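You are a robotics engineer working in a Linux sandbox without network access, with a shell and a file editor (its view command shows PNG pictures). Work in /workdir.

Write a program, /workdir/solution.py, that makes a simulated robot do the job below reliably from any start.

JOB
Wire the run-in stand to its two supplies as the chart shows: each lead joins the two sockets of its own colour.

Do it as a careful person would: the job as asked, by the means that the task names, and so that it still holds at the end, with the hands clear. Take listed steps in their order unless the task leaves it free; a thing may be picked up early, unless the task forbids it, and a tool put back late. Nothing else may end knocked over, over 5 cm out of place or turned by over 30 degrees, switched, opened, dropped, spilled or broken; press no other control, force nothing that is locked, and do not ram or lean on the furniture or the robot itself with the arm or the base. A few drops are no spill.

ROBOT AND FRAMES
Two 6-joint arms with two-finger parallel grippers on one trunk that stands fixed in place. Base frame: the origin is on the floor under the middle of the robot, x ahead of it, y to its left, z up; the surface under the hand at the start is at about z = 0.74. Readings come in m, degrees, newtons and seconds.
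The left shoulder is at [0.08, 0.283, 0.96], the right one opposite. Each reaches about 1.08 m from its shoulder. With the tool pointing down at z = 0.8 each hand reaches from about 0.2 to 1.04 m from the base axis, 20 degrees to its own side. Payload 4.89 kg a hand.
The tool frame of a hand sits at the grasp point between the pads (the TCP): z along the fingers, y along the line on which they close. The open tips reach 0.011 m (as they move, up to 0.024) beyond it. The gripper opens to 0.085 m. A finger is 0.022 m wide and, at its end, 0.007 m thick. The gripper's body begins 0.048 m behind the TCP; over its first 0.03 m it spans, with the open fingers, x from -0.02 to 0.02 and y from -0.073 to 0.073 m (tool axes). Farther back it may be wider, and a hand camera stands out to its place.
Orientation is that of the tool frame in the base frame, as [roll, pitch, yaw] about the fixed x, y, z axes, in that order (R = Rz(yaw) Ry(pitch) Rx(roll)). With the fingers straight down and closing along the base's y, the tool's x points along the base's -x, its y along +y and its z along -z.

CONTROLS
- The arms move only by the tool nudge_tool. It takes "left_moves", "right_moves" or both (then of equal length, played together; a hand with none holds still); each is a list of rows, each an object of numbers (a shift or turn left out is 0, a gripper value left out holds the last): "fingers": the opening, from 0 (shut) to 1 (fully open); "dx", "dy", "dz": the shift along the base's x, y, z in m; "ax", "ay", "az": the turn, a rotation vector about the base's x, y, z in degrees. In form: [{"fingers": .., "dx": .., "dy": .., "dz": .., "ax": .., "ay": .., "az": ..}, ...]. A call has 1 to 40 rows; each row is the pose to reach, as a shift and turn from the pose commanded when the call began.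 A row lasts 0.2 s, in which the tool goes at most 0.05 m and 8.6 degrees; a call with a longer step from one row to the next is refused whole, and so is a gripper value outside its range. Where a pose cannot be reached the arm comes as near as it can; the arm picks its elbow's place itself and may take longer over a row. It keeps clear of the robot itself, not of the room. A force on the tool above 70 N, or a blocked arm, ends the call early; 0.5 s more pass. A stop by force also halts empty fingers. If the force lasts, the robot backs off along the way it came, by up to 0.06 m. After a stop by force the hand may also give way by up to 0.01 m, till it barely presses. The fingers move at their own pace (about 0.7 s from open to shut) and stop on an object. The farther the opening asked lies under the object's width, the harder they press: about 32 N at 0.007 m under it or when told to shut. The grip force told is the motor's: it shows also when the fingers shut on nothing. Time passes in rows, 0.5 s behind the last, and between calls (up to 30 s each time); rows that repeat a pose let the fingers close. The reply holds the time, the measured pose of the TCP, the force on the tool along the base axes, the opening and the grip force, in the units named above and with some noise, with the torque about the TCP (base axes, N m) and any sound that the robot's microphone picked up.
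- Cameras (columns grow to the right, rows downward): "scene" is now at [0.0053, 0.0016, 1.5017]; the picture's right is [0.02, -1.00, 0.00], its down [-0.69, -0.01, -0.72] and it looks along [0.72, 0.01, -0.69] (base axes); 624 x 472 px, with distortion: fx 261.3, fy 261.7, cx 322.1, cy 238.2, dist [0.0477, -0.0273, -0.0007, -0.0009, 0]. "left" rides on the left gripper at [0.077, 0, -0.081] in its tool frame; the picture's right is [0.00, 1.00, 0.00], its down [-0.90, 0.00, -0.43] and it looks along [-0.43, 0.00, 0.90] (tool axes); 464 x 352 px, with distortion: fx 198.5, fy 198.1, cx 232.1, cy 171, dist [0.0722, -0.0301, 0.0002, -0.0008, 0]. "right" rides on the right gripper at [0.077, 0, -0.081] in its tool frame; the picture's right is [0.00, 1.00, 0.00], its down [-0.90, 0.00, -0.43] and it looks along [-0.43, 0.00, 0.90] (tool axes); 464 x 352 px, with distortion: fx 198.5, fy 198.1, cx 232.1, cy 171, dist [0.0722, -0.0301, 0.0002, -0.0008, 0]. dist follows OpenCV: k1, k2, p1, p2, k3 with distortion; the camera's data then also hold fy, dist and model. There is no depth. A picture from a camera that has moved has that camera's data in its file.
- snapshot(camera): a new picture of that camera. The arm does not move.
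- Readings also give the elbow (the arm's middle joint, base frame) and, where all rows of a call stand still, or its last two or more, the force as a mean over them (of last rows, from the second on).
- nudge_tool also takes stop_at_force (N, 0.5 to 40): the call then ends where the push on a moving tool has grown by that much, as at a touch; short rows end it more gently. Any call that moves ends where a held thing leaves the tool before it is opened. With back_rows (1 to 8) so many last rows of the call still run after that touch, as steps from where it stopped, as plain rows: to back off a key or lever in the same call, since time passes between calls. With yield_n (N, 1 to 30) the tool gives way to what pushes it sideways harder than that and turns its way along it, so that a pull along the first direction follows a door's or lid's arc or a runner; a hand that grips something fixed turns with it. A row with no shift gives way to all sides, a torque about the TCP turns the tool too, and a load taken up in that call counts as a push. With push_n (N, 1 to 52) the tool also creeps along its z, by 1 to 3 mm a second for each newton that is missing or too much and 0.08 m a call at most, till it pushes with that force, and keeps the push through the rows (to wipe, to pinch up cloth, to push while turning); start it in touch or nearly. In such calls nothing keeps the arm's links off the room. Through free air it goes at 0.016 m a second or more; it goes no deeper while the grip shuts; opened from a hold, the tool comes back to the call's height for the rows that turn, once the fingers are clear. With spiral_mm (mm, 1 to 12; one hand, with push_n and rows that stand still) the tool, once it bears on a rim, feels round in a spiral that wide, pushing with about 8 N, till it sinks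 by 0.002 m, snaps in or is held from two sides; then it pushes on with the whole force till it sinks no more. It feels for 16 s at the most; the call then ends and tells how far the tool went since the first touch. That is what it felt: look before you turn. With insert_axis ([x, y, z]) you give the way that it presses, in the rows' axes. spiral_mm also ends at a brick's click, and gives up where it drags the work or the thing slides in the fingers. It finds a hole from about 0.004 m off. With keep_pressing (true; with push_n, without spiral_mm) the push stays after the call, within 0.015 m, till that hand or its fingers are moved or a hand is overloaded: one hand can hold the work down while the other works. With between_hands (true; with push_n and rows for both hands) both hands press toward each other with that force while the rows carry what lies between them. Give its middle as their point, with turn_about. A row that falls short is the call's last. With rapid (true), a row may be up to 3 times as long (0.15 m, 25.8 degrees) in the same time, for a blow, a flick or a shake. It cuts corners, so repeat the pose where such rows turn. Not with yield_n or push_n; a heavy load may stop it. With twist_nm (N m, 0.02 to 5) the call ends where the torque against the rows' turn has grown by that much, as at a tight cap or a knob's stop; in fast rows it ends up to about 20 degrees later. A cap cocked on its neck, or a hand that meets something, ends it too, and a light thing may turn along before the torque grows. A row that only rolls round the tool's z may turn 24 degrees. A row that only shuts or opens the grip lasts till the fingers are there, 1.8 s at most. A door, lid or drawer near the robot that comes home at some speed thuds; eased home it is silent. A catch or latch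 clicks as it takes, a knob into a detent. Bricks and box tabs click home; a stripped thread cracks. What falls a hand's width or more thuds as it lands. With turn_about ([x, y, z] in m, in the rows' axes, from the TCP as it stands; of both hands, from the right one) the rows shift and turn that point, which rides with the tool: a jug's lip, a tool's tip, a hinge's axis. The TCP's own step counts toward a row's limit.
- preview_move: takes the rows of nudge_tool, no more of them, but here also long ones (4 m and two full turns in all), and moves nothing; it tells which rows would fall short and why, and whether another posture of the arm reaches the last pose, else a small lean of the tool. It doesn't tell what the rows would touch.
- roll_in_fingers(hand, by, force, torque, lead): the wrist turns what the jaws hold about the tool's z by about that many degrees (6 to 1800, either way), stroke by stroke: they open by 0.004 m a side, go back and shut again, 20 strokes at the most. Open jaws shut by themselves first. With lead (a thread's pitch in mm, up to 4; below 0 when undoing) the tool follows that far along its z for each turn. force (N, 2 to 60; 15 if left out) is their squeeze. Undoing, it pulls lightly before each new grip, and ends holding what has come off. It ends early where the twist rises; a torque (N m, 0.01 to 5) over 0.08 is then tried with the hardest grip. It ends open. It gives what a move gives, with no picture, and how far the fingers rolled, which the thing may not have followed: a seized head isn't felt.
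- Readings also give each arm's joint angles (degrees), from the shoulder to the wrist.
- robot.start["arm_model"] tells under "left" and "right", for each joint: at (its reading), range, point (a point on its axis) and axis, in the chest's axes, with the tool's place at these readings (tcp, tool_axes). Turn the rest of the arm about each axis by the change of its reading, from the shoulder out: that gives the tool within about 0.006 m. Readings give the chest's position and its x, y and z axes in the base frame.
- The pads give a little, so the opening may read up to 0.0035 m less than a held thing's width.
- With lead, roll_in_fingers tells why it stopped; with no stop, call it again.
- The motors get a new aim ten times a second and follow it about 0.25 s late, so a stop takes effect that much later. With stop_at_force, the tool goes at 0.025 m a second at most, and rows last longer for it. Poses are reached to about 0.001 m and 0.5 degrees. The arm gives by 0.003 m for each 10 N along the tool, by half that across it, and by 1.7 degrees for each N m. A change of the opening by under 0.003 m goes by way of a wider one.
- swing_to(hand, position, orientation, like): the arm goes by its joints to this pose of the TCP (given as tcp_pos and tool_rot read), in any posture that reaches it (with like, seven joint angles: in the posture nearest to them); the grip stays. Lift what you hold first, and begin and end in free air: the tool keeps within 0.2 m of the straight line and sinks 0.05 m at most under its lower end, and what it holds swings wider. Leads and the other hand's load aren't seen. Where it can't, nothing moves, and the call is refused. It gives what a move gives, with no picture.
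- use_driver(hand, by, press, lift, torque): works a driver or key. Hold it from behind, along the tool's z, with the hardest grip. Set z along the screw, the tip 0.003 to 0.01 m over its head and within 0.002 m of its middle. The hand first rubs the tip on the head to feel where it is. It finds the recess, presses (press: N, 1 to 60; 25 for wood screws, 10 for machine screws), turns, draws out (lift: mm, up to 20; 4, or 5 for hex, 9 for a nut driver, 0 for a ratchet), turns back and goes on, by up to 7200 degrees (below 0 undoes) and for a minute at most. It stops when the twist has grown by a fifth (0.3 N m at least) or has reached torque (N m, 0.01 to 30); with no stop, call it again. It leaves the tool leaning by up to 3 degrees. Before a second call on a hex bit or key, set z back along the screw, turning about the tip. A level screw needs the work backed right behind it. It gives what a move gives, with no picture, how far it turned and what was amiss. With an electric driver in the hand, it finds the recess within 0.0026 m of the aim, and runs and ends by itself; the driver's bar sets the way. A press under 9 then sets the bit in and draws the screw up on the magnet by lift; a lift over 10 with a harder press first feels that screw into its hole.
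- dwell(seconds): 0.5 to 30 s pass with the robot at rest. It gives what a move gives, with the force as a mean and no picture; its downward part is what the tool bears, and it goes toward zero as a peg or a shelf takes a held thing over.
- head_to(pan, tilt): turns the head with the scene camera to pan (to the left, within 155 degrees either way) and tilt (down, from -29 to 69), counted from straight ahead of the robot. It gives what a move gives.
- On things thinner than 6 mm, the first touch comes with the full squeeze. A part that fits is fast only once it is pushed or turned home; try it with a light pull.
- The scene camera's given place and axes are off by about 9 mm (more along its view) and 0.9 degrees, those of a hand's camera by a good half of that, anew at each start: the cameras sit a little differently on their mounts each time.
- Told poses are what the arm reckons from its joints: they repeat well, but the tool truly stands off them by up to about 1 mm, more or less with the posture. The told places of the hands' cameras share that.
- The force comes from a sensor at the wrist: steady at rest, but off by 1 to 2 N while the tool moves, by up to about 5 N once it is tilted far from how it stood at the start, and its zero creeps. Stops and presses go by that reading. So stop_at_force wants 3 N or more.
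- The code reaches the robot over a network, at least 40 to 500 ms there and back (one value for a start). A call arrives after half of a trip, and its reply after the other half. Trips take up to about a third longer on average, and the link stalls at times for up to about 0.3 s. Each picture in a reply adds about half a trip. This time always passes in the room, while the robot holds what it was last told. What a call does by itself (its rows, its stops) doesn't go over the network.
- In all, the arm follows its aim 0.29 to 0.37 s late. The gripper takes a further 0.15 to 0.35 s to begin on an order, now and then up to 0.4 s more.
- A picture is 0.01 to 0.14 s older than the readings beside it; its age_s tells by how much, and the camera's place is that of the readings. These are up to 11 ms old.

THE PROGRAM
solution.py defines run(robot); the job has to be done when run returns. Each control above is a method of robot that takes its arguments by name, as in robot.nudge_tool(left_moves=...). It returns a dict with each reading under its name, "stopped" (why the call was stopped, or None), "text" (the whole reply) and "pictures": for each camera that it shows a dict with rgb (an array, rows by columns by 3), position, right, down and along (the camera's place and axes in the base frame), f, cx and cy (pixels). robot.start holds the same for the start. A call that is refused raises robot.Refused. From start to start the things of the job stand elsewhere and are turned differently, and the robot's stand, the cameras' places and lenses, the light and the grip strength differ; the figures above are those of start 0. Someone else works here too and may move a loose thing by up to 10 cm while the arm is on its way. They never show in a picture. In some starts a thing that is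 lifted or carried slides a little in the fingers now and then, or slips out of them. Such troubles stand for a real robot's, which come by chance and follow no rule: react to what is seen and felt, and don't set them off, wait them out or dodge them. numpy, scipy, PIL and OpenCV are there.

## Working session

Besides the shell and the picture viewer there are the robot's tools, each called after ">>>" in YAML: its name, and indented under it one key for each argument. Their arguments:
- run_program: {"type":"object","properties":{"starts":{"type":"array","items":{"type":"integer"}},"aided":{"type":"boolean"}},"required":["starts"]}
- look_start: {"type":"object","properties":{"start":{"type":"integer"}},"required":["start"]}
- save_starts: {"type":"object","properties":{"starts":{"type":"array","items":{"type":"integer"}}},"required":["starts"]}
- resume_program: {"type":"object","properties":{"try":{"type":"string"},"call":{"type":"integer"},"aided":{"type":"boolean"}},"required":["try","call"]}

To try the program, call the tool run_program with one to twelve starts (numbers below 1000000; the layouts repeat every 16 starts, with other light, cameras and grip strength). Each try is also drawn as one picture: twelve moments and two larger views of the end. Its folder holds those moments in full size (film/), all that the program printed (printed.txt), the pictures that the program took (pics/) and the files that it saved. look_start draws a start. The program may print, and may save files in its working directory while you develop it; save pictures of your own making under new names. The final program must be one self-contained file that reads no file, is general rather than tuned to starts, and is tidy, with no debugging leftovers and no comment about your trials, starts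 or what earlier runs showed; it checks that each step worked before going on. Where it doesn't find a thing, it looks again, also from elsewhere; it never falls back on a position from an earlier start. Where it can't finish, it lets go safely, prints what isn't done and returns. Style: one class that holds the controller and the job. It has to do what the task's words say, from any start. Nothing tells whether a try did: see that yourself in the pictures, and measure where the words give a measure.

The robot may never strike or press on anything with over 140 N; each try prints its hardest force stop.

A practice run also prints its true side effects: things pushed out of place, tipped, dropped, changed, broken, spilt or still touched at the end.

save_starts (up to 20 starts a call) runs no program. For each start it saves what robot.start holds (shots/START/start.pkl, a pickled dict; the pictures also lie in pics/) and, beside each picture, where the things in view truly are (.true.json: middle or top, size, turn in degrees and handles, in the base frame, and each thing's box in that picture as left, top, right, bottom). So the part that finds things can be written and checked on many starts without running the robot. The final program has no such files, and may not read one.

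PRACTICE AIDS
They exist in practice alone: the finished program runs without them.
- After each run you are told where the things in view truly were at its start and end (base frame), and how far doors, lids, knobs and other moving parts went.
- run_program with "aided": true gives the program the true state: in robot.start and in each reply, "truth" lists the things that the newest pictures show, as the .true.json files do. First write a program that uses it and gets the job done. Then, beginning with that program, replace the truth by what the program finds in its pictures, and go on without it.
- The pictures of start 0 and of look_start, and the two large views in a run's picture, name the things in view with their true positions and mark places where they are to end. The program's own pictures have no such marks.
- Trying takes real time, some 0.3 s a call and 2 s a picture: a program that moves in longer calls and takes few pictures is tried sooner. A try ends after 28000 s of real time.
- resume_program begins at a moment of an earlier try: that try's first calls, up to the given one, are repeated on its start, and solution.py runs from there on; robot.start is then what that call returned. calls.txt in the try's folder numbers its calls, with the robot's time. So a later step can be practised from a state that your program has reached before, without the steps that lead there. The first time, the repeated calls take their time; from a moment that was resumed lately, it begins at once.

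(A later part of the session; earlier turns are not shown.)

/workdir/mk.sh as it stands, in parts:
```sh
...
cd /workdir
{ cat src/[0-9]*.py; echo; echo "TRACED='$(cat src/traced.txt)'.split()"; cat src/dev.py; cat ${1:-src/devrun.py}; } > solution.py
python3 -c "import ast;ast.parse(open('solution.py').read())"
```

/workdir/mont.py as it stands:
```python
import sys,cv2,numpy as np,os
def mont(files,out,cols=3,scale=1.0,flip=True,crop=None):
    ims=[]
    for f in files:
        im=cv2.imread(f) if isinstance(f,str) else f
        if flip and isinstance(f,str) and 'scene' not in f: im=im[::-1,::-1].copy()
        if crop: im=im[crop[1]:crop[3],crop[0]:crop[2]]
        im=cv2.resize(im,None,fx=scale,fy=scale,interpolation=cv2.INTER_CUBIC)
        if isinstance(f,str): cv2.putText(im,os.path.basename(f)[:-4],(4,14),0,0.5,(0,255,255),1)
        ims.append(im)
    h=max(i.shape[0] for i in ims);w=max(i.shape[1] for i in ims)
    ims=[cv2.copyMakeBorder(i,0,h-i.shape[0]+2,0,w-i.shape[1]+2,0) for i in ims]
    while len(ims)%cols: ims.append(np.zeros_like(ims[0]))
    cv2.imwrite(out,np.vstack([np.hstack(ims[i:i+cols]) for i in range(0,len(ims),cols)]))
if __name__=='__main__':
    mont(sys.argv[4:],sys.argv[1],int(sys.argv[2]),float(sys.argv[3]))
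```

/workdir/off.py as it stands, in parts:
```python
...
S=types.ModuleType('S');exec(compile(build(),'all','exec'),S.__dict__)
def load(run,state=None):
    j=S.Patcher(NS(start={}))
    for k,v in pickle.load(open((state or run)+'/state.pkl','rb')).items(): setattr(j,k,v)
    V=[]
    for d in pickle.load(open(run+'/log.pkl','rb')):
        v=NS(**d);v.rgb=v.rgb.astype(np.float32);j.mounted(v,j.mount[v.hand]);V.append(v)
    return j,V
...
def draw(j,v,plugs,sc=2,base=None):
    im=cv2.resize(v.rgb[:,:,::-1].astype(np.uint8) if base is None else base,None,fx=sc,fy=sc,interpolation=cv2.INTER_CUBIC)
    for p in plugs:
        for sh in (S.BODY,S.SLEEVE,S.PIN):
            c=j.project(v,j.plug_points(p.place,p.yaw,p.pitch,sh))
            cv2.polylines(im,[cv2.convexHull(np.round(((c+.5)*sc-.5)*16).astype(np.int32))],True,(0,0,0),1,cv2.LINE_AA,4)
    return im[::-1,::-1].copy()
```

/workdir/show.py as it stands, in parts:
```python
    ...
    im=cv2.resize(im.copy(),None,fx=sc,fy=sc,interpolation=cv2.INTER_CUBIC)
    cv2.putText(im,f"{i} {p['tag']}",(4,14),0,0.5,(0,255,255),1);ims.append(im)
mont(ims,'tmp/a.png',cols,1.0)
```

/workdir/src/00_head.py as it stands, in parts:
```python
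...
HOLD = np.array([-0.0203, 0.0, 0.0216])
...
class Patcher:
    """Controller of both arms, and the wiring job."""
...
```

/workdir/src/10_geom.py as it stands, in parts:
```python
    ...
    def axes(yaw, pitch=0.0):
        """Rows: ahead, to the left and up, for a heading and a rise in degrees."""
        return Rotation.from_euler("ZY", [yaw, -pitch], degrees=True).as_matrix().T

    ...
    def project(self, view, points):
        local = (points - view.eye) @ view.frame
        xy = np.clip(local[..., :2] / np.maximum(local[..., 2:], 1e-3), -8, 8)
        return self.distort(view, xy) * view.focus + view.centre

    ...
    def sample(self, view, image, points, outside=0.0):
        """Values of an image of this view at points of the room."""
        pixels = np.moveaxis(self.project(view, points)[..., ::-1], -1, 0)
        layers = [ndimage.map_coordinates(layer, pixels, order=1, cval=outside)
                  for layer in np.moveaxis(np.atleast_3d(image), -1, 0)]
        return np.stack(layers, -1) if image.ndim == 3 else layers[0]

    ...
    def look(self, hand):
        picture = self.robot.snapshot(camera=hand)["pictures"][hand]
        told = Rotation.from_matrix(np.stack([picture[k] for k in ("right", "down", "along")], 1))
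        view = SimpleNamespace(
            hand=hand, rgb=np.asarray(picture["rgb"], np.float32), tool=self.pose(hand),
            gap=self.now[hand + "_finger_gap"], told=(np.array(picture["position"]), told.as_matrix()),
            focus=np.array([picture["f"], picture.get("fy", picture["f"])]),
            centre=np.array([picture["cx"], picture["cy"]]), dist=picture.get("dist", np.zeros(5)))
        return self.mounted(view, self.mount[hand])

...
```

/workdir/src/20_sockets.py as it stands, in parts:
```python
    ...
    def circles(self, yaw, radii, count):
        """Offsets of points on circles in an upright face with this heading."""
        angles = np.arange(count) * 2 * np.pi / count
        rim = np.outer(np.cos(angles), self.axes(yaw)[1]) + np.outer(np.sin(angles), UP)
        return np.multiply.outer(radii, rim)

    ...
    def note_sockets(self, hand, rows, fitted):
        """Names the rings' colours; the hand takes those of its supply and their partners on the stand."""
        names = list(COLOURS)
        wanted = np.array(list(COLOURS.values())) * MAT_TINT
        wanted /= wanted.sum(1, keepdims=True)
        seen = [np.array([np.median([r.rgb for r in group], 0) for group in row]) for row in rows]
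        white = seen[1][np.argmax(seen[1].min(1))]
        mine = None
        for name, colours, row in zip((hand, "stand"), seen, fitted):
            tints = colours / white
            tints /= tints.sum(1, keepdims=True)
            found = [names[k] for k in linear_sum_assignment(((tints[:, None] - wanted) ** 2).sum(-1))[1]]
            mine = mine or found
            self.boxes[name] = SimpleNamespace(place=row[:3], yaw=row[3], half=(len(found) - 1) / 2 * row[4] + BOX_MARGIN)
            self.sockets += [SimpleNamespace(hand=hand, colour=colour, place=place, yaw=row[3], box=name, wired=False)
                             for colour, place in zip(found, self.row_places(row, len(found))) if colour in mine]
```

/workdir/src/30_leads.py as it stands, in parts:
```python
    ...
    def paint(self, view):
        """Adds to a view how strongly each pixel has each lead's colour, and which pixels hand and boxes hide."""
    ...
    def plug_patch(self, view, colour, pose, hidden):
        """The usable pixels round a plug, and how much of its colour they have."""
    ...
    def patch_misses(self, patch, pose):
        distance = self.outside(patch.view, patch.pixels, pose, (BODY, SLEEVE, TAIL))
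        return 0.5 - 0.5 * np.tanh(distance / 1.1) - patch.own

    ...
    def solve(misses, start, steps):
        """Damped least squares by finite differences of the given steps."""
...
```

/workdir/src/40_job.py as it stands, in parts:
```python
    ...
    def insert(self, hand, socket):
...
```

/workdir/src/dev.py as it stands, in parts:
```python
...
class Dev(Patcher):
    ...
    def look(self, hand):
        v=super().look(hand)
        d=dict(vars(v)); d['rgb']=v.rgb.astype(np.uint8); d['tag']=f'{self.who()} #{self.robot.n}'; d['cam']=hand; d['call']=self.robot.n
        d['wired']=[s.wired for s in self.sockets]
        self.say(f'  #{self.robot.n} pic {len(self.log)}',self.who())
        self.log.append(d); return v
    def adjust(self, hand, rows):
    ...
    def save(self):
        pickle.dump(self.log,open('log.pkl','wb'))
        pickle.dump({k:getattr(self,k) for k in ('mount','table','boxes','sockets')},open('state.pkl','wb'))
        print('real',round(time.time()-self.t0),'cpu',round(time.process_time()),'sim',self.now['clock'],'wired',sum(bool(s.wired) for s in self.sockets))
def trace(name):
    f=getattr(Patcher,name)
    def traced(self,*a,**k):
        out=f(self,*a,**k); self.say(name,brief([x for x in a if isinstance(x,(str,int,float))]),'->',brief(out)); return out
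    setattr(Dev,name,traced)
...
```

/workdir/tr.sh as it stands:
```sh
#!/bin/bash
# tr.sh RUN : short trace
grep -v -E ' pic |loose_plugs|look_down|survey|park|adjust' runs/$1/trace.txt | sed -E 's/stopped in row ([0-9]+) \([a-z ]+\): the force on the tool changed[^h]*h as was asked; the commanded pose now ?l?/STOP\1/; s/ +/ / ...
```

View /workdir/tmp/a.png

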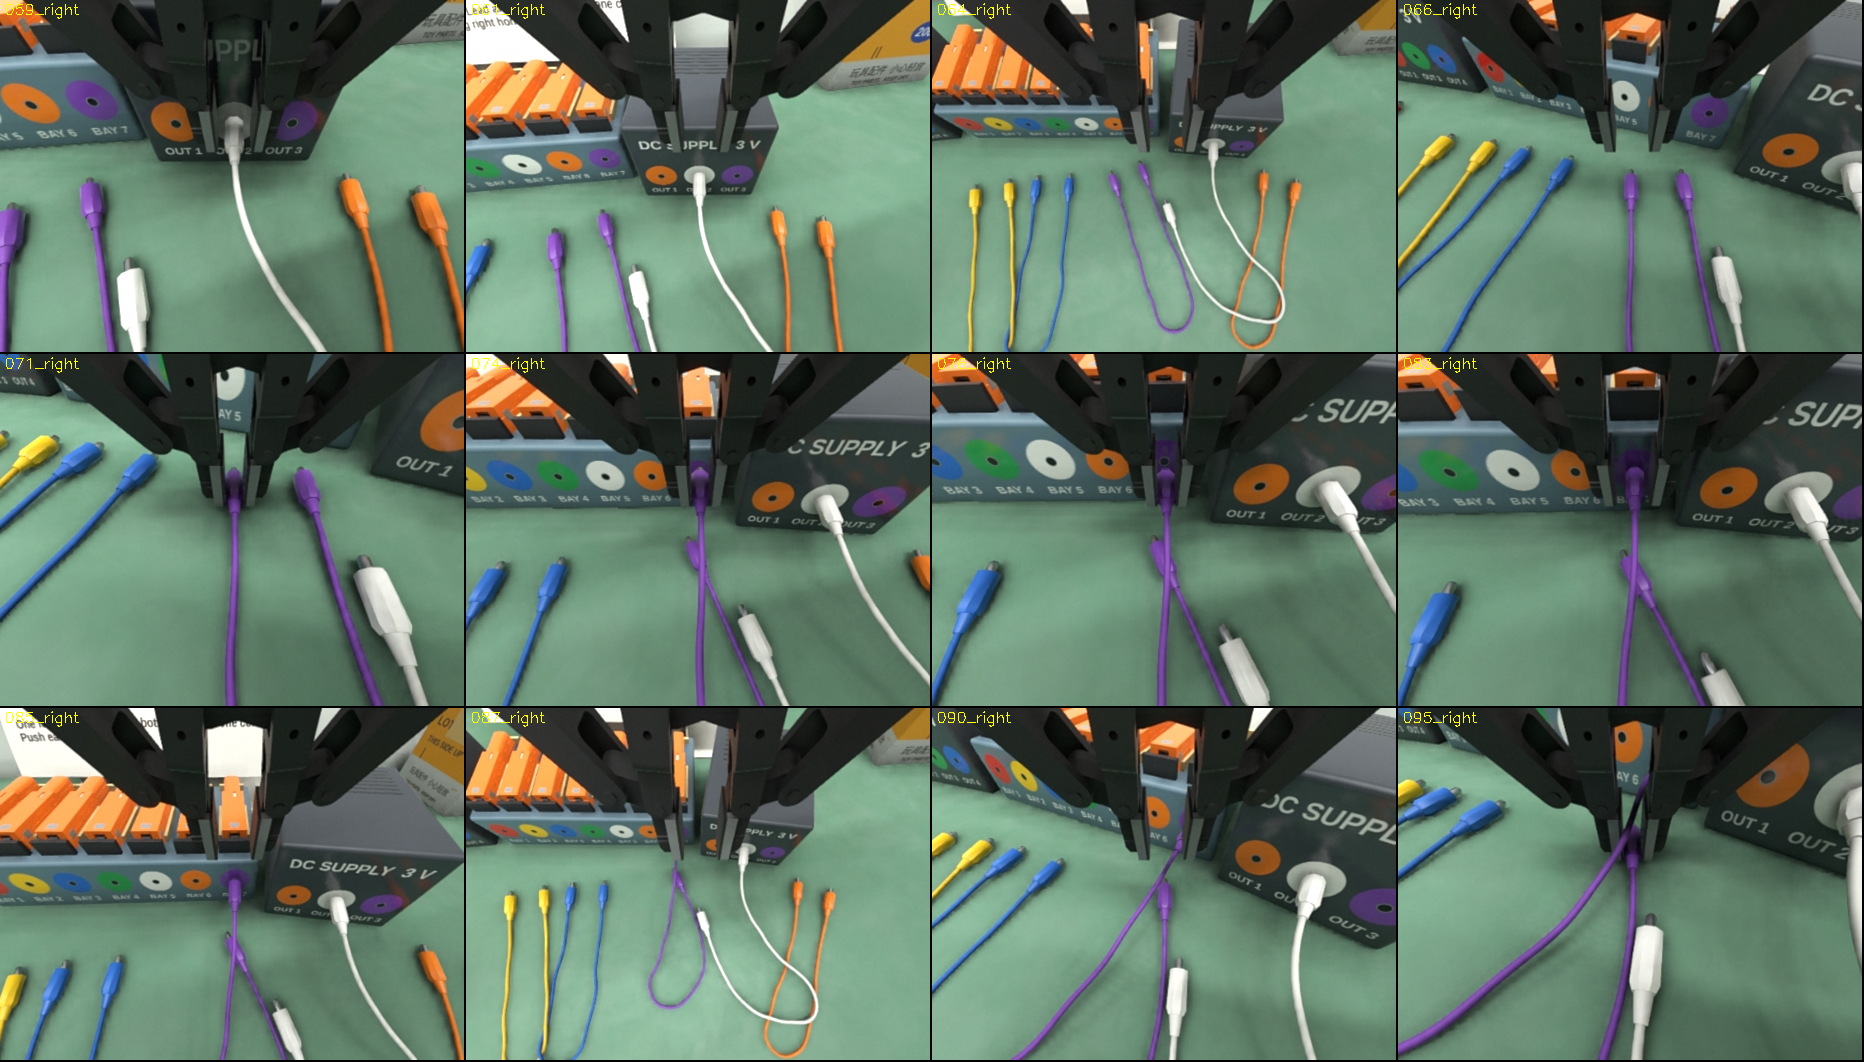

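```bash
cd /workdir && python3 - <<'E'
from mont import mont
import glob
f=sorted(glob.glob('runs/009_start25/pics/*.png'))
print([x[-13:-10] for x in f])
sel=[x for x in f if x[-13:-10] in ('051','054','056','071','074','076','083','095')]
mont(sel,'tmp/a.png',8,3.0,crop=(195,80,270,190))
E
./tr.sh 009_start2 | grep -E '^(choose|pick|insert|carry)| insert .*(STOP|heard)|stopped' | grep -v -E '^carry.*True|^insert.*True' | sed -E 's/pitch=[^ ]* //; s/ wired=False//' | cut -c1-170
```

```text
['/00', '000', '000', '/00', '/00', '/00', '/01', '/01', '/01', '/01', '/02', '025', '028', '030', '033', '035', '038', '040', '043', '045', '050', '053', '055', '059', '061', '064', '066', '071', '074', '076', '083', '085', '087', '090', '095']
choose [right] -> [<white [ 0.6627 -0.2522 0.7459] yaw=9.35 misfit=0.04735 seen=1 clutter=0> <white [ 0.8017 -0.2909 0.7812] yaw=-8.804 box=right>]
pick [right] -> <white [ 0.6625 -0.2525 0.7451] yaw=9.534 misfit=0.04691 seen=1>
 #43 insert r 79.3 [0.7822, -0.2883, 0.8038] [179.9, 11.3, 171.1] F [-2.1 -0.4 2.8] gap 0.0119 heard: snap STOP16
choose [right] -> [<purple [ 0.7382 -0.1146 0.7459] yaw=-3.019 misfit=0.01228 seen=1 clutter=0> <purple [ 0.8062 -0.1769 0.7816] yaw=-0.1339 box=stand>]
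pick [right] -> <purple [ 0.7379 -0.1146 0.7463] yaw=-3.741 misfit=0.01285 seen=1>
 #60 insert r 108.7 [0.7857, -0.1769, 0.8039] [-179.7, 11.5, 179.7] F [-1.3 0.1 -0.7] gap 0.0119 heard: snap STOP16
choose [right] -> [<white [ 0.6549 -0.2048 0.7459] yaw=9.728 misfit=0.04883 seen=1 clutter=0> <white [ 0.8064 -0.0928 0.7816] yaw=-0.1339 box=stand>]
pick [right] -> <white [ 0.6544 -0.2048 0.7454] yaw=9.596 misfit=0.04823 seen=1>
 #77 insert r 139.4 [0.786, -0.0931, 0.8041] [-179.7, 11.3, 179.9] F [-1.3 0.4 0.1] gap 0.0119 heard: snap STOP15
choose [right] -> [<purple [ 0.7371 -0.1614 0.7459] yaw=15.39 misfit=0.08565 seen=1 clutter=0> <purple [ 0.7956 -0.3304 0.7812] yaw=-8.804 box=right>]
pick [right] -> <purple [ 0.7356 -0.1614 0.7477] yaw=16.33 misfit=0.09157 seen=1>
 #94 insert r 169.8 [0.7756, -0.3275, 0.8035] [-179.7, 11.2, 171.4] F [-1.7 1. -0.7] gap 0.0119 heard: snap STOP16
choose [right] -> [<orange [ 0.7819 -0.4263 0.7459] yaw=32.5 misfit=0.02146 seen=1 clutter=0> <orange [ 0.8078 -0.2515 0.7812] yaw=-8.804 box=right>]
pick [right] -> <orange [ 0.7816 -0.4263 0.7468] yaw=33.42 misfit=0.02094 seen=1>
 #111 insert r 201.1 [0.7884, -0.2479, 0.8033] [179.9, 11.2, 171.2] F [2.1 2.2 0.5] gap 0.0119 heard: snap STOP16
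choose [right] -> [<orange [ 0.7616 -0.3864 0.7459] yaw=-33.74 misfit=0.02176 seen=1 clutter=0> <orange [ 0.8063 -0.1348 0.7816] yaw=-0.1339 box=stand>]
pick [right] -> <orange [ 0.7612 -0.3855 0.748 ] yaw=-33.21 misfit=0.01868 seen=1>
 #128 insert r 232.8 [0.7834, -0.135, 0.8031] [-179.4, 11.4, -179.8] F [-1.6 -0.3 -1.6] gap 0.0119 heard: snap STOP15
choose [right] -> [None None]
choose [left] -> [<green [0.6532 0.1987 0.7466] yaw=1.403 misfit=0.01753 seen=1 clutter=0> <green [0.8112 0.1895 0.7822] yaw=3.419 box=left>]
pick [left] -> <green [0.6531 0.1989 0.7469] yaw=0.8187 misfit=0.01771 seen=1>
 #148 insert l 271.2 [0.7901, 0.1876, 0.8042] [179.7, 11.2, -176.7] F [-1.3 0.8 -0.6] gap 0.0119 heard: snap STOP15
choose [left] -> [<yellow [0.7544 0.0569 0.7466] yaw=20.12 misfit=0.04146 seen=1 clutter=0> <yellow [0.8052 0.034 0.7819] yaw=-0.02526 box=stand>]
pick [left] -> <yellow [0.7541 0.0569 0.7472] yaw=20.91 misfit=0.04251 seen=1>
 #165 insert l 300.5 [0.785, 0.0337, 0.8041] [179.9, 10.5, 179.9] F [-2.5 0.8 0. ] gap 0.0119 heard: snap STOP16
choose [left] -> [<blue [ 0.7457 -0.0637 0.7466] yaw=-3.392 misfit=0.0177 seen=1 clutter=0> <blue [ 0.8052 -0.0081 0.7819] yaw=-0.02526 box=stand>]
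pick [left] -> <blue [ 0.7455 -0.0636 0.7471] yaw=-2.338 misfit=0.02352 seen=1>
 #182 insert l 330.1 [0.7849, -0.0083, 0.8045] [179.9, 10.9, 179.9] F [-23.3 4.2 6. ] gap 0.0119 heard: snap STOP16
choose [left] -> [<red [0.7396 0.1573 0.7466] yaw=0.2556 misfit=0.03082 seen=1 clutter=0> <red [0.8052 0.076 0.7819] yaw=-0.02526 box=stand>]
pick [left] -> <red [0.7383 0.1574 0.7472] yaw=0.4273 misfit=0.03429 seen=1>
 #199 insert l 359.9 [0.7839, 0.0756, 0.8041] [179.7, 11.0, -179.9] F [-1.4 1.8 -0.5] gap 0.0119 heard: snap STOP15
choose [left] -> [<blue [ 0.7487 -0.0059 0.7466] yaw=-11.28 misfit=0.01757 seen=1 clutter=0> <blue [0.8136 0.1494 0.7822] yaw=3.419 box=left>]
pick [left] -> <blue [ 0.7473 -0.0063 0.7484] yaw=-15.89 misfit=0.112 seen=1>
 #216 insert l 390.3 [0.7918, 0.1476, 0.8047] [179.6, 11.9, -176.6] F [-2.2 0.6 0.7] gap 0.0119 heard: snap STOP15
choose [left] -> [<red [0.7556 0.2027 0.7466] yaw=-8.781 misfit=0.02652 seen=0.9658 clutter=0.08547> <red [0.8088 0.2296 0.7822] yaw=3.419 box=left>]
pick [left] -> <red [0.7544 0.2013 0.7481] yaw=-11.72 misfit=0.03085 seen=1>
 #233 insert l 419.3 [0.7874, 0.2275, 0.8038] [179.9, 11.4, -176.5] F [-1.9 0.7 0.4] gap 0.0119 heard: snap STOP16
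choose [left] -> [<yellow [0.7392 0.1022 0.7466] yaw=19.44 misfit=0.04819 seen=0.963 clutter=0.1197> <yellow [0.8064 0.2696 0.7822] yaw=3.419 box=left>]
pick [left] -> <yellow [0.7389 0.1025 0.7468] yaw=20.54 misfit=0.04994 seen=0.6292>
 #250 insert l 449.9 [0.7872, 0.2681, 0.8038] [179.9, 10.4, -176.6] F [-23.1 0.6 3.3] gap 0.0119 heard: snap STOP17
choose [left] -> [<green [0.7015 0.1393 0.7466] yaw=31.29 misfit=0.04069 seen=1 clutter=0.008547> <green [ 0.8051 -0.0501 0.7819] yaw=-0.02526 box=stand>]
pick [left] -> <green [0.701 0.1391 0.7474] yaw=31.12 misfit=0.04048 seen=0.994>
 #267 insert l 481.0 [0.7834, -0.0505, 0.8043] [179.7, 11.7, 179.9] F [-2.1 1. 1.9] gap 0.0119 heard: snap STOP15
choose [left] -> [None None]
```

View /workdir/tmp/a.png

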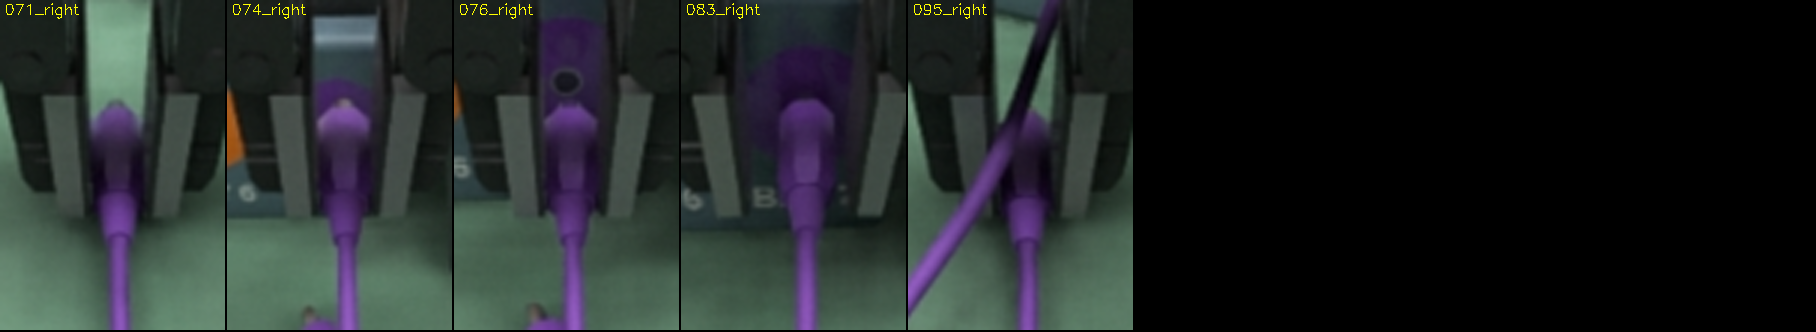

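```bash
cd /workdir && cat > sh.py <<'E'
# sh.py RUN tagregex cols scale crop [slice]
import sys,re,cv2,numpy as np
from off import read
from mont import mont
L=read('runs/'+sys.argv[1])
cols=int(sys.argv[3]);sc=float(sys.argv[4]);crop=eval(sys.argv[5]) if len(sys.argv)>5 else None
sel=[(i,p) for i,p in enumerate(L) if re.search(sys.argv[2],p['tag'])]
if len(sys.argv)>6:
    a,b=eval(sys.argv[6]); sel=[(i,p) for i,p in sel if a<=p['call']<=b]
ims=[]
for i,p in sel:
    im=p['rgb'][::-1,::-1,::-1]
    if crop: im=im[crop[1]:crop[3],crop[0]:crop[2]]
    im=cv2.resize(im.copy(),None,fx=sc,fy=sc,interpolation=cv2.INTER_CUBIC)
    cv2.putText(im,f"{i} {p['tag']}",(4,14),0,0.5,(0,255,255),1);ims.append(im)
mont(ims,'tmp/a.png',cols,1.0)
E
python3 - <<'E'
s=open('off.py').read()
s=s.replace("def load(run","""def read(run):
    out=[]
    with open(run+'/log.pkl','rb') as f:
        while True:
            try: d=pickle.load(f)
            except (EOFError,pickle.UnpicklingError): return out
            out+=d if isinstance(d,list) else [d]
def load(run""").replace("pickle.load(open(run+'/log.pkl','rb'))","read(run)")
open('off.py','w').write(s)
s=open('src/dev.py').read()
s=s.replace("self.log.append(d); return v","""self.log.append(0); d['sockets']=self.sockets
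        with open('log.pkl','ab') as f: pickle.dump(d,f)
        pickle.dump({k:getattr(self,k) for k in ('mount','table','boxes','sockets')},open('state.pkl','wb'))
        return v""").replace("        pickle.dump(self.log,open('log.pkl','wb'))\n","")
open('src/dev.py','w').write(s)
E
python3 sh.py 009_start2 look_down 4 1.3 "(60,90,420,340)"
```

```text
(no output)
```

View /workdir/tmp/a.png

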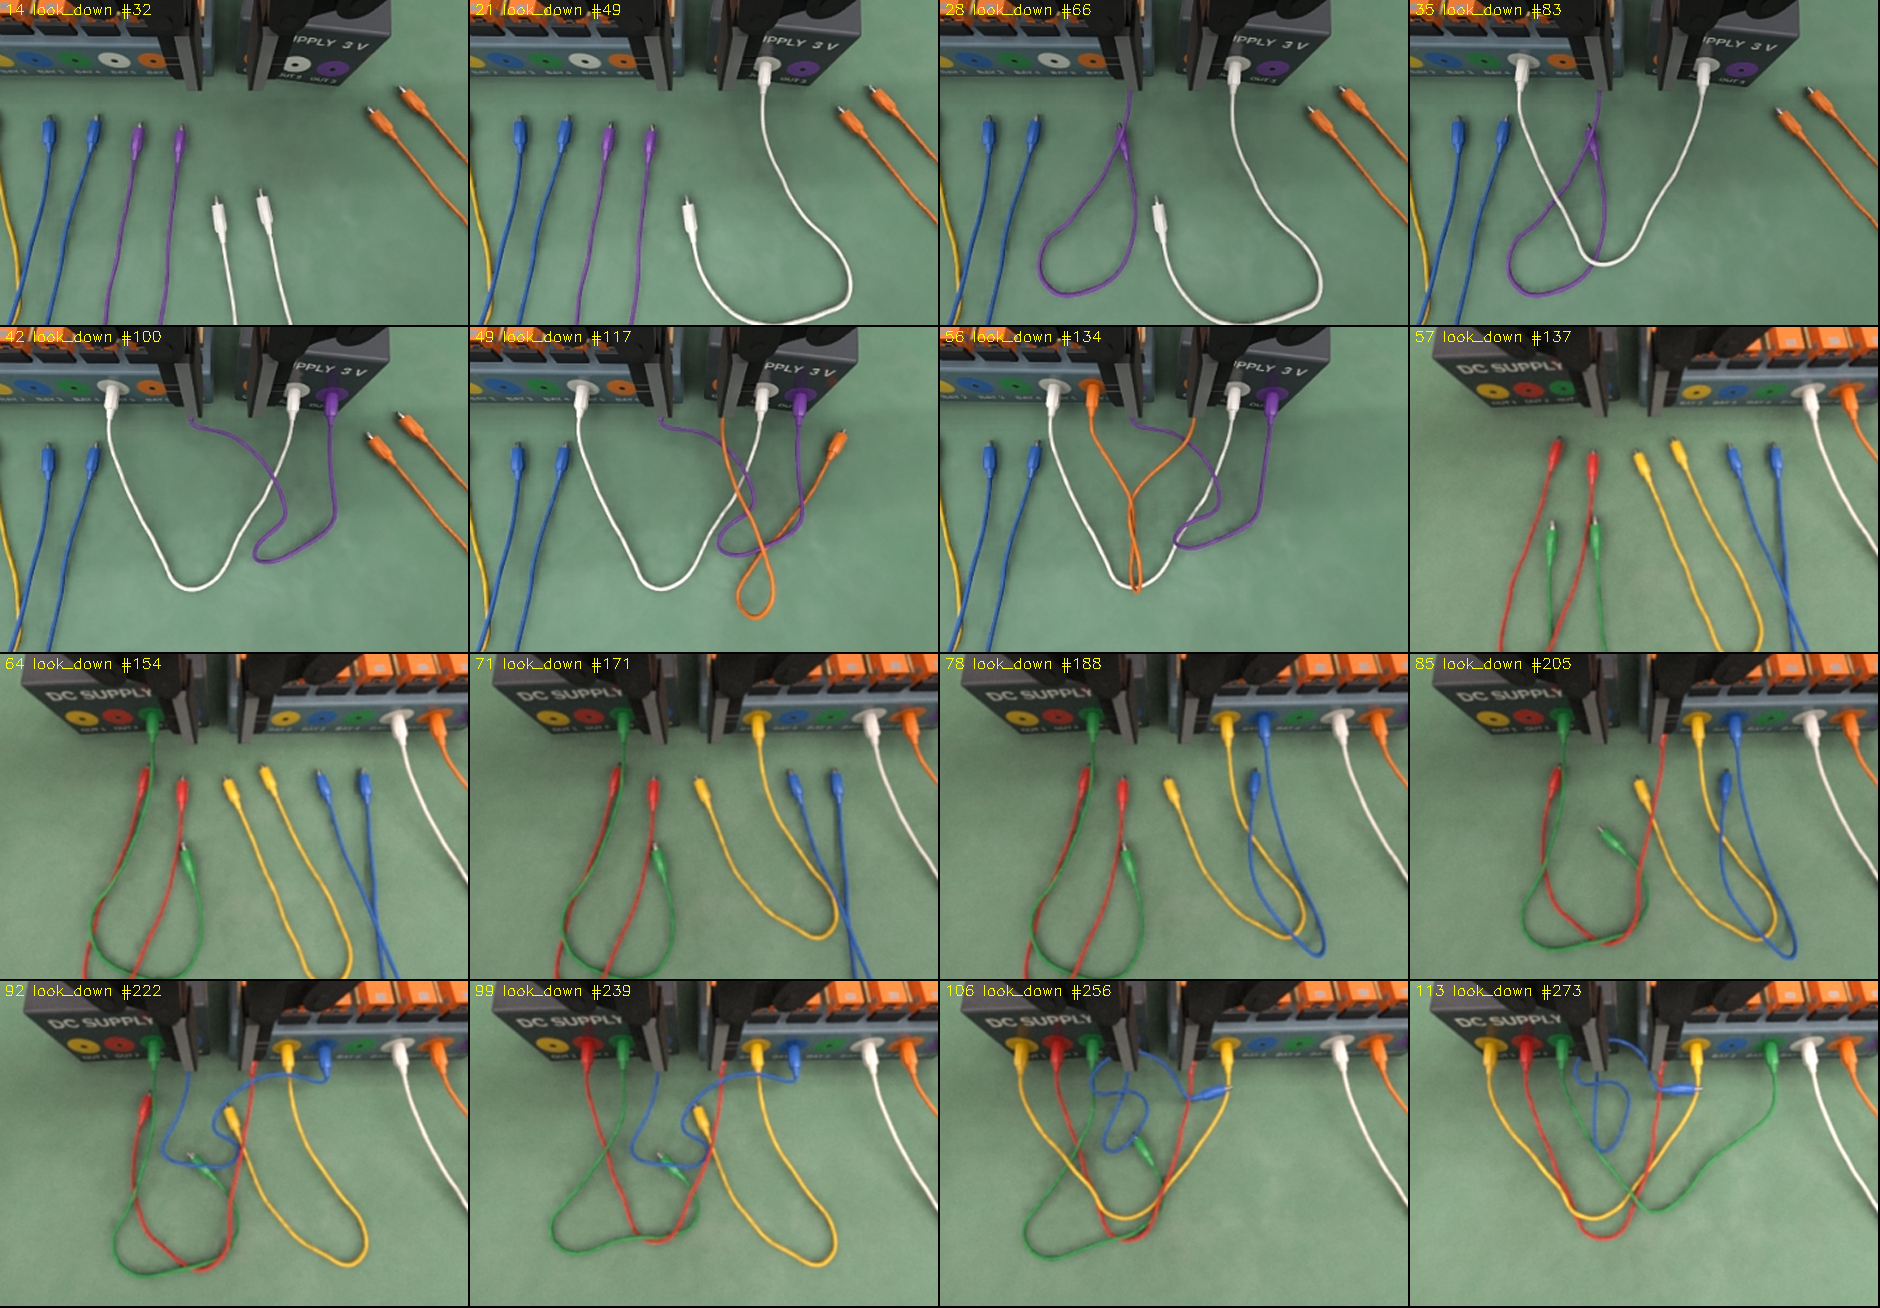

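```bash
cd /workdir && python3 sh.py 009_start13 look_down 4 1.2 "(40,90,430,352)"
```

```text
(no output)
```

View /workdir/tmp/a.png

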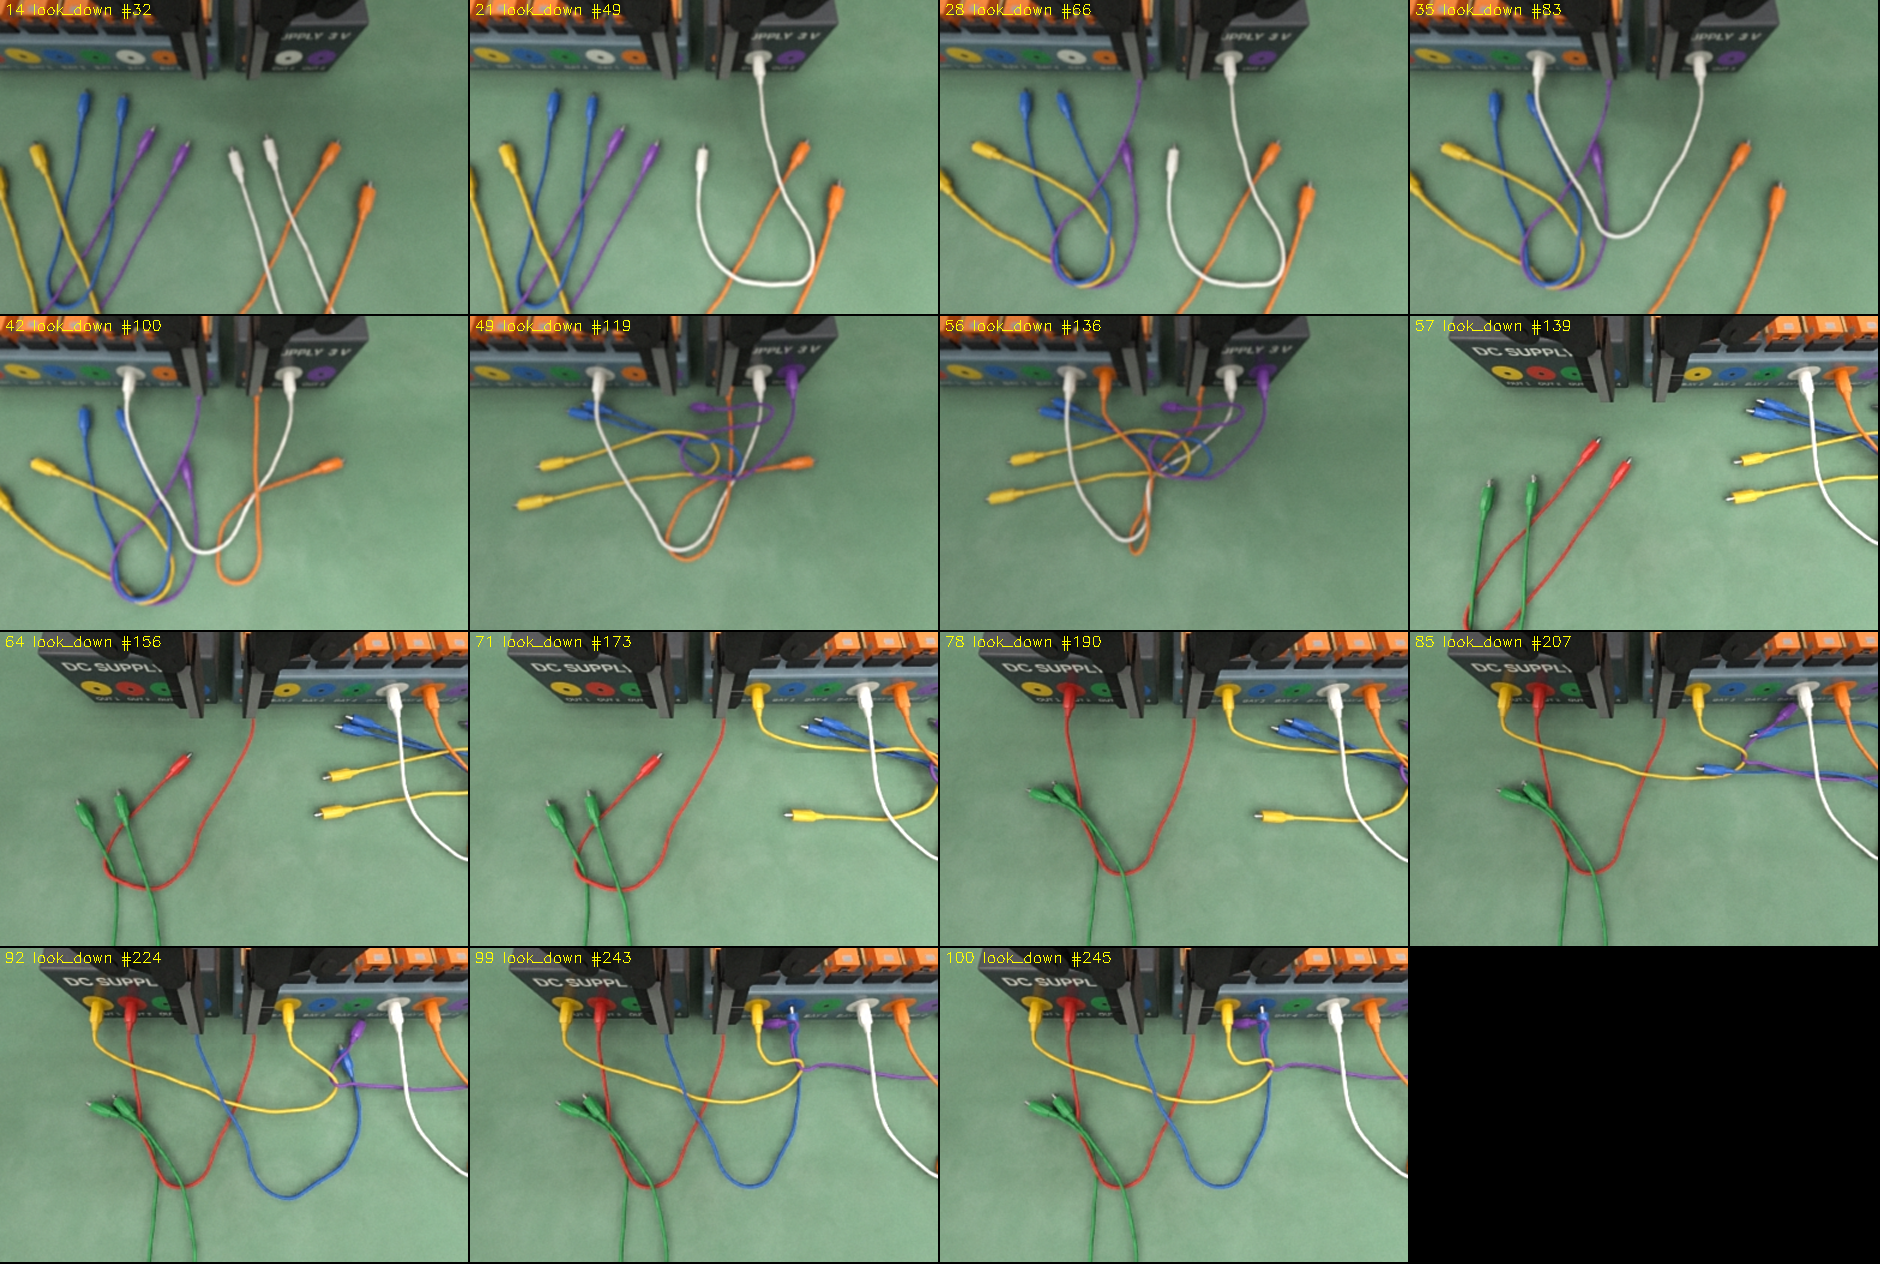

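```bash
cd /workdir && cat > tmp/top.py <<'E'
import sys;sys.path.insert(0,'/workdir')
from off import *
from mont import mont
j=S.Patcher(NS(start={}));ims=[]
for s in range(16):
    p=pickle.load(open(f'shots/{s}/start.pkl','rb'))['pictures']['scene']
    v=NS(eye=np.array(p['position']),frame=np.stack([p[k] for k in('right','down','along')],1),focus=np.array([p['f'],p['fy']]),centre=np.array([p['cx'],p['cy']]),dist=p['dist'])
    xs,ys=np.meshgrid(np.arange(1.1,0.3,-0.003),np.arange(0.7,-0.7,-0.003),indexing='ij')
    im=j.sample(v,np.asarray(p['rgb'],np.float32),np.stack([xs,ys,xs*0+0.74],-1))[:,:,::-1].astype(np.uint8).copy()
    for x in np.arange(0.4,1.01,0.1):
        r=int((1.1-x)/0.003);cv2.line(im,(0,r),(8,r),(0,255,255),1);cv2.putText(im,f'{x:.1f}',(9,r+4),0,0.35,(0,255,255),1)
    cv2.putText(im,str(s),(400,20),0,0.7,(0,255,255),2);ims.append(im)
mont(ims,'tmp/a.png',4,1.0)
E
python3 tmp/top.py
```

```text
(no output)
```

View /workdir/tmp/a.png

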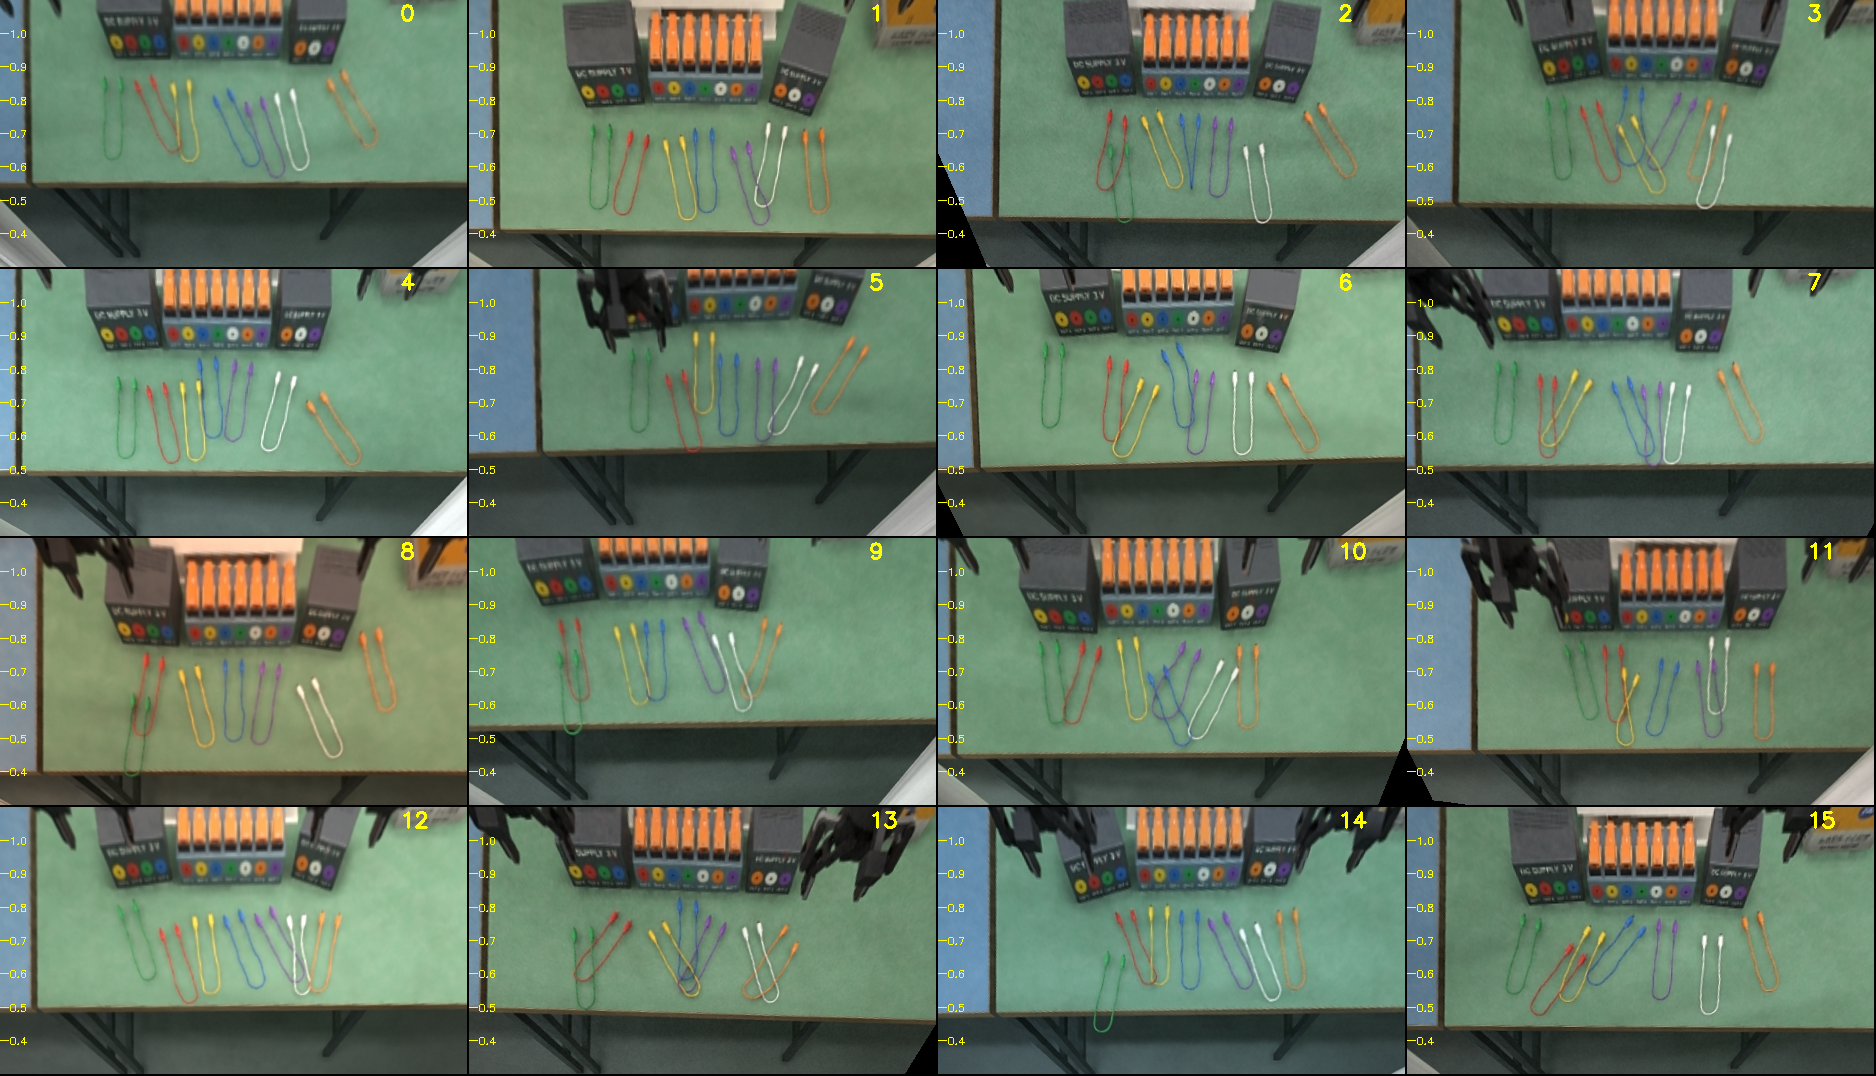

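```bash
cd /workdir && cat > tmp/h.py <<'E'
import sys;sys.path.insert(0,'/workdir')
from off import *
from mont import mont
import re
ims=[]
for run in ('009_start13','009_start2'):
    j,V=load('runs/'+run)
    tr=open(f'runs/{run}/trace.txt').read()
    for i,v in enumerate(V):
        if not v.tag.startswith('insert'): continue
        p,R=v.tool
        s=min((s for s in j.sockets if s.hand==v.hand),key=lambda s:np.linalg.norm(s.place-p))
        A=j.axes(s.yaw)
        # hole
        a,b=np.meshgrid(np.arange(-4,4.1,0.2)/1000,np.arange(-4,4.1,0.2)/1000,indexing='ij')
        pts=s.place+a[...,None]*A[1]+b[...,None]*A[2]
        val=v.rgb.max(2)
        ring=j.circles(s.yaw,[0.0005,0.0015,0.0045,0.005],16)
        q=j.sample(v,val,pts[:,:,None,None]+ring).mean(-1)
        sc=q[...,2:].mean(-1)-q[...,:2].mean(-1);k=np.unravel_index(sc.argmax(),sc.shape)
        # held
        yaw=np.degrees(np.arctan2(-R[1,0],-R[0,0]));B=j.axes(yaw)
        pl=p-S.HOLD@B
        w=j.paint(V[i-1]);p2,R2=w.tool;yaw2=np.degrees(np.arctan2(-R2[1,0],-R2[0,0]));B2=j.axes(yaw2);pl2=p2-S.HOLD@B2
        pose=np.r_[pl2,yaw2,0]
        f=lambda x:np.r_[pl2+x[:3]@B2,yaw2,x[3]]
        x=np.zeros(4)
        for _ in range(2):
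            pa=j.plug_patch(w,s.colour,f(x),w.hidden)
            x=j.solve(lambda x:np.r_[j.patch_misses(pa,f(x)),x[2]/0.0003,x[3]/2],x,np.array([1e-4,1e-4,1e-4,0.3]))
        mis=np.sum(j.patch_misses(pa,f(x))**2)/pa.own.sum()
        e=V[i+1].tool[0];fin=A@(e-(s.place+S.HOLD@A))*1000
        print(run[4:],v.hand[0],s.colour,s.box,'hole',np.round([a[k]*1000,b[k]*1000,sc[k]],1),'held',np.round(x[:3]*1000,1),round(x[3],1),round(mis,2),round(pa.seen,2),'final',fin.round(1))
        im=draw(j,w,[NS(place=f(x)[:3],yaw=yaw2,pitch=x[3])],3);c=j.project(w,pl2);c=(np.array([463,351])-c)*3
        ims.append(im[int(c[1])-70:int(c[1])+170,int(c[0])-70:int(c[0])+70])
mont(ims,'tmp/a.png',13,1.0)
E
python3 tmp/h.py
```

```text
start13 r white right hole [-0.2  0.  73.6] held [ 1.4 -1.3 -0. ] 0.1 0.01 0.09 final [ 0.2  0.9 -0.1]
start13 r purple stand hole [ 0.   0.2 35.8] held [ 0.4 -0.8 -0. ] 0.2 0.01 0.11 final [0.6 0.9 0.1]
start13 r white stand hole [-0.4 -0.4 76.2] held [ 1.6 -0.8 -0. ] 0.3 0.01 0.1 final [-0.   1.2  0.3]
start13 r orange right hole [-0.4 -0.2 66.1] held [-2.  -1.1 -0. ] 0.2 0.01 0.15 final [0.9 1.3 0.3]
start13 r purple right hole [-0.8 -0.2 41.6] held [-2.1 -0.9 -0. ] 0.2 0.01 0.17 final [3.3 1.2 1.3]
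start13 r orange stand hole [ 0.  -0.4 76.1] held [ 1.5 -1.2 -0. ] 0.1 0.01 0.09 final [-2.   0.2  0.1]
start13 l red stand hole [ 0.4 -0.2 61.4] held [ 0.6 -0.5 -0. ] 0.1 0.0 0.16 final [-0.9  0.5 -0.1]
start13 l yellow stand hole [ 0.  -0.6 80.3] held [ 1.1 -0.8 -0. ] 0.1 0.03 0.15 final [-1.7  0.4  0.9]
start13 l red left hole [ 0.6 -0.8 58.7] held [ 0.2 -0.4 -0. ] 0.2 0.0 0.13 final [ 0.5  0.5 -0.4]
start13 l yellow left hole [ 0.  -1.  81.4] held [ 2.1 -1.3 -0. ] 0.2 0.04 0.11 final [-2.4  0.1  1. ]
start13 l blue left hole [-0.2 -1.4 47.1] held [ 1.5 -0.3  0. ] 0.0 0.01 0.13 final [-0.1 -0.   0. ]
start13 l blue stand hole [ 0.   0.2 44.2] held [-0.9 -0.9 -0. ] 0.2 0.03 0.23 final [-8.1  0.7  0.6]
start2 r white right hole [ 0.6 -0.4 68.9] held [ 0.4  1.3 -0. ] 0.4 0.06 0.14 final [ 0.6 -0.4  1. ]
start2 r purple stand hole [ 0.4 -1.  37.3] held [0.5 1.  0. ] 0.3 0.01 0.13 final [-0.2 -0.1  0.7]
start2 r white stand hole [ 0.4 -0.4 73.2] held [ 0.7  1.1 -0. ] 0.3 0.05 0.14 final [-0.1 -0.4  0.9]
start2 r purple right hole [ 1.4 -0.6 34.7] held [-0.5  1.1 -0. ] 0.2 0.01 0.15 final [ 0.1 -0.   0.7]
start2 r orange right hole [ 0.6  0.4 63.9] held [ 0.   0.9 -0. ] 0.2 0.01 0.14 final [-0.1 -0.2  0.2]
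start2 r orange stand hole [ 0.6 -1.2 69. ] held [2.3 0.8 0. ] 0.2 0.01 0.11 final [-1.9  0.6  0.3]
start2 l green left hole [ 0.4 -0.2 43.1] held [ 1.2  0.6 -0. ] 0.1 0.0 0.12 final [-0.9 -0.6  0.4]
start2 l yellow stand hole [ 0.4  0.4 77.5] held [ 0.2  0.2 -0. ] 0.1 0.01 0.13 final [ 0.1 -0.3 -0.1]
start2 l blue stand hole [ 0.   0.  46.3] held [ 0.   0.3 -0. ] 0.1 0.01 0.14 final [-0.2 -0.3 -0.1]
start2 l red stand hole [ 0.4  0.4 64.8] held [ 1.4  0.2 -0. ] 0.2 0.01 0.12 final [-1.  -0.6  0.5]
start2 l blue left hole [ 0.2 -0.4 47.5] held [ 1.5  1.5 -0. ] -0.1 0.1 0.1 final [-1.4  0.4  0.1]
start2 l red left hole [ 0.4 -0.2 57.6] held [ 1.1  0.6 -0. ] 0.0 0.01 0.12 final [-1.3 -0.7 -0. ]
start2 l yellow left hole [-0.4 -0.2 75.1] held [-1.9  0.1  0. ] 0.1 0.01 0.21 final [ 0.9 -0.4 -1.1]
start2 l green stand hole [ 0.  -0.2 36.8] held [ 1.4  0.7 -0. ] 0.1 0.0 0.13 final [-0.7 -0.7  0.7]
```

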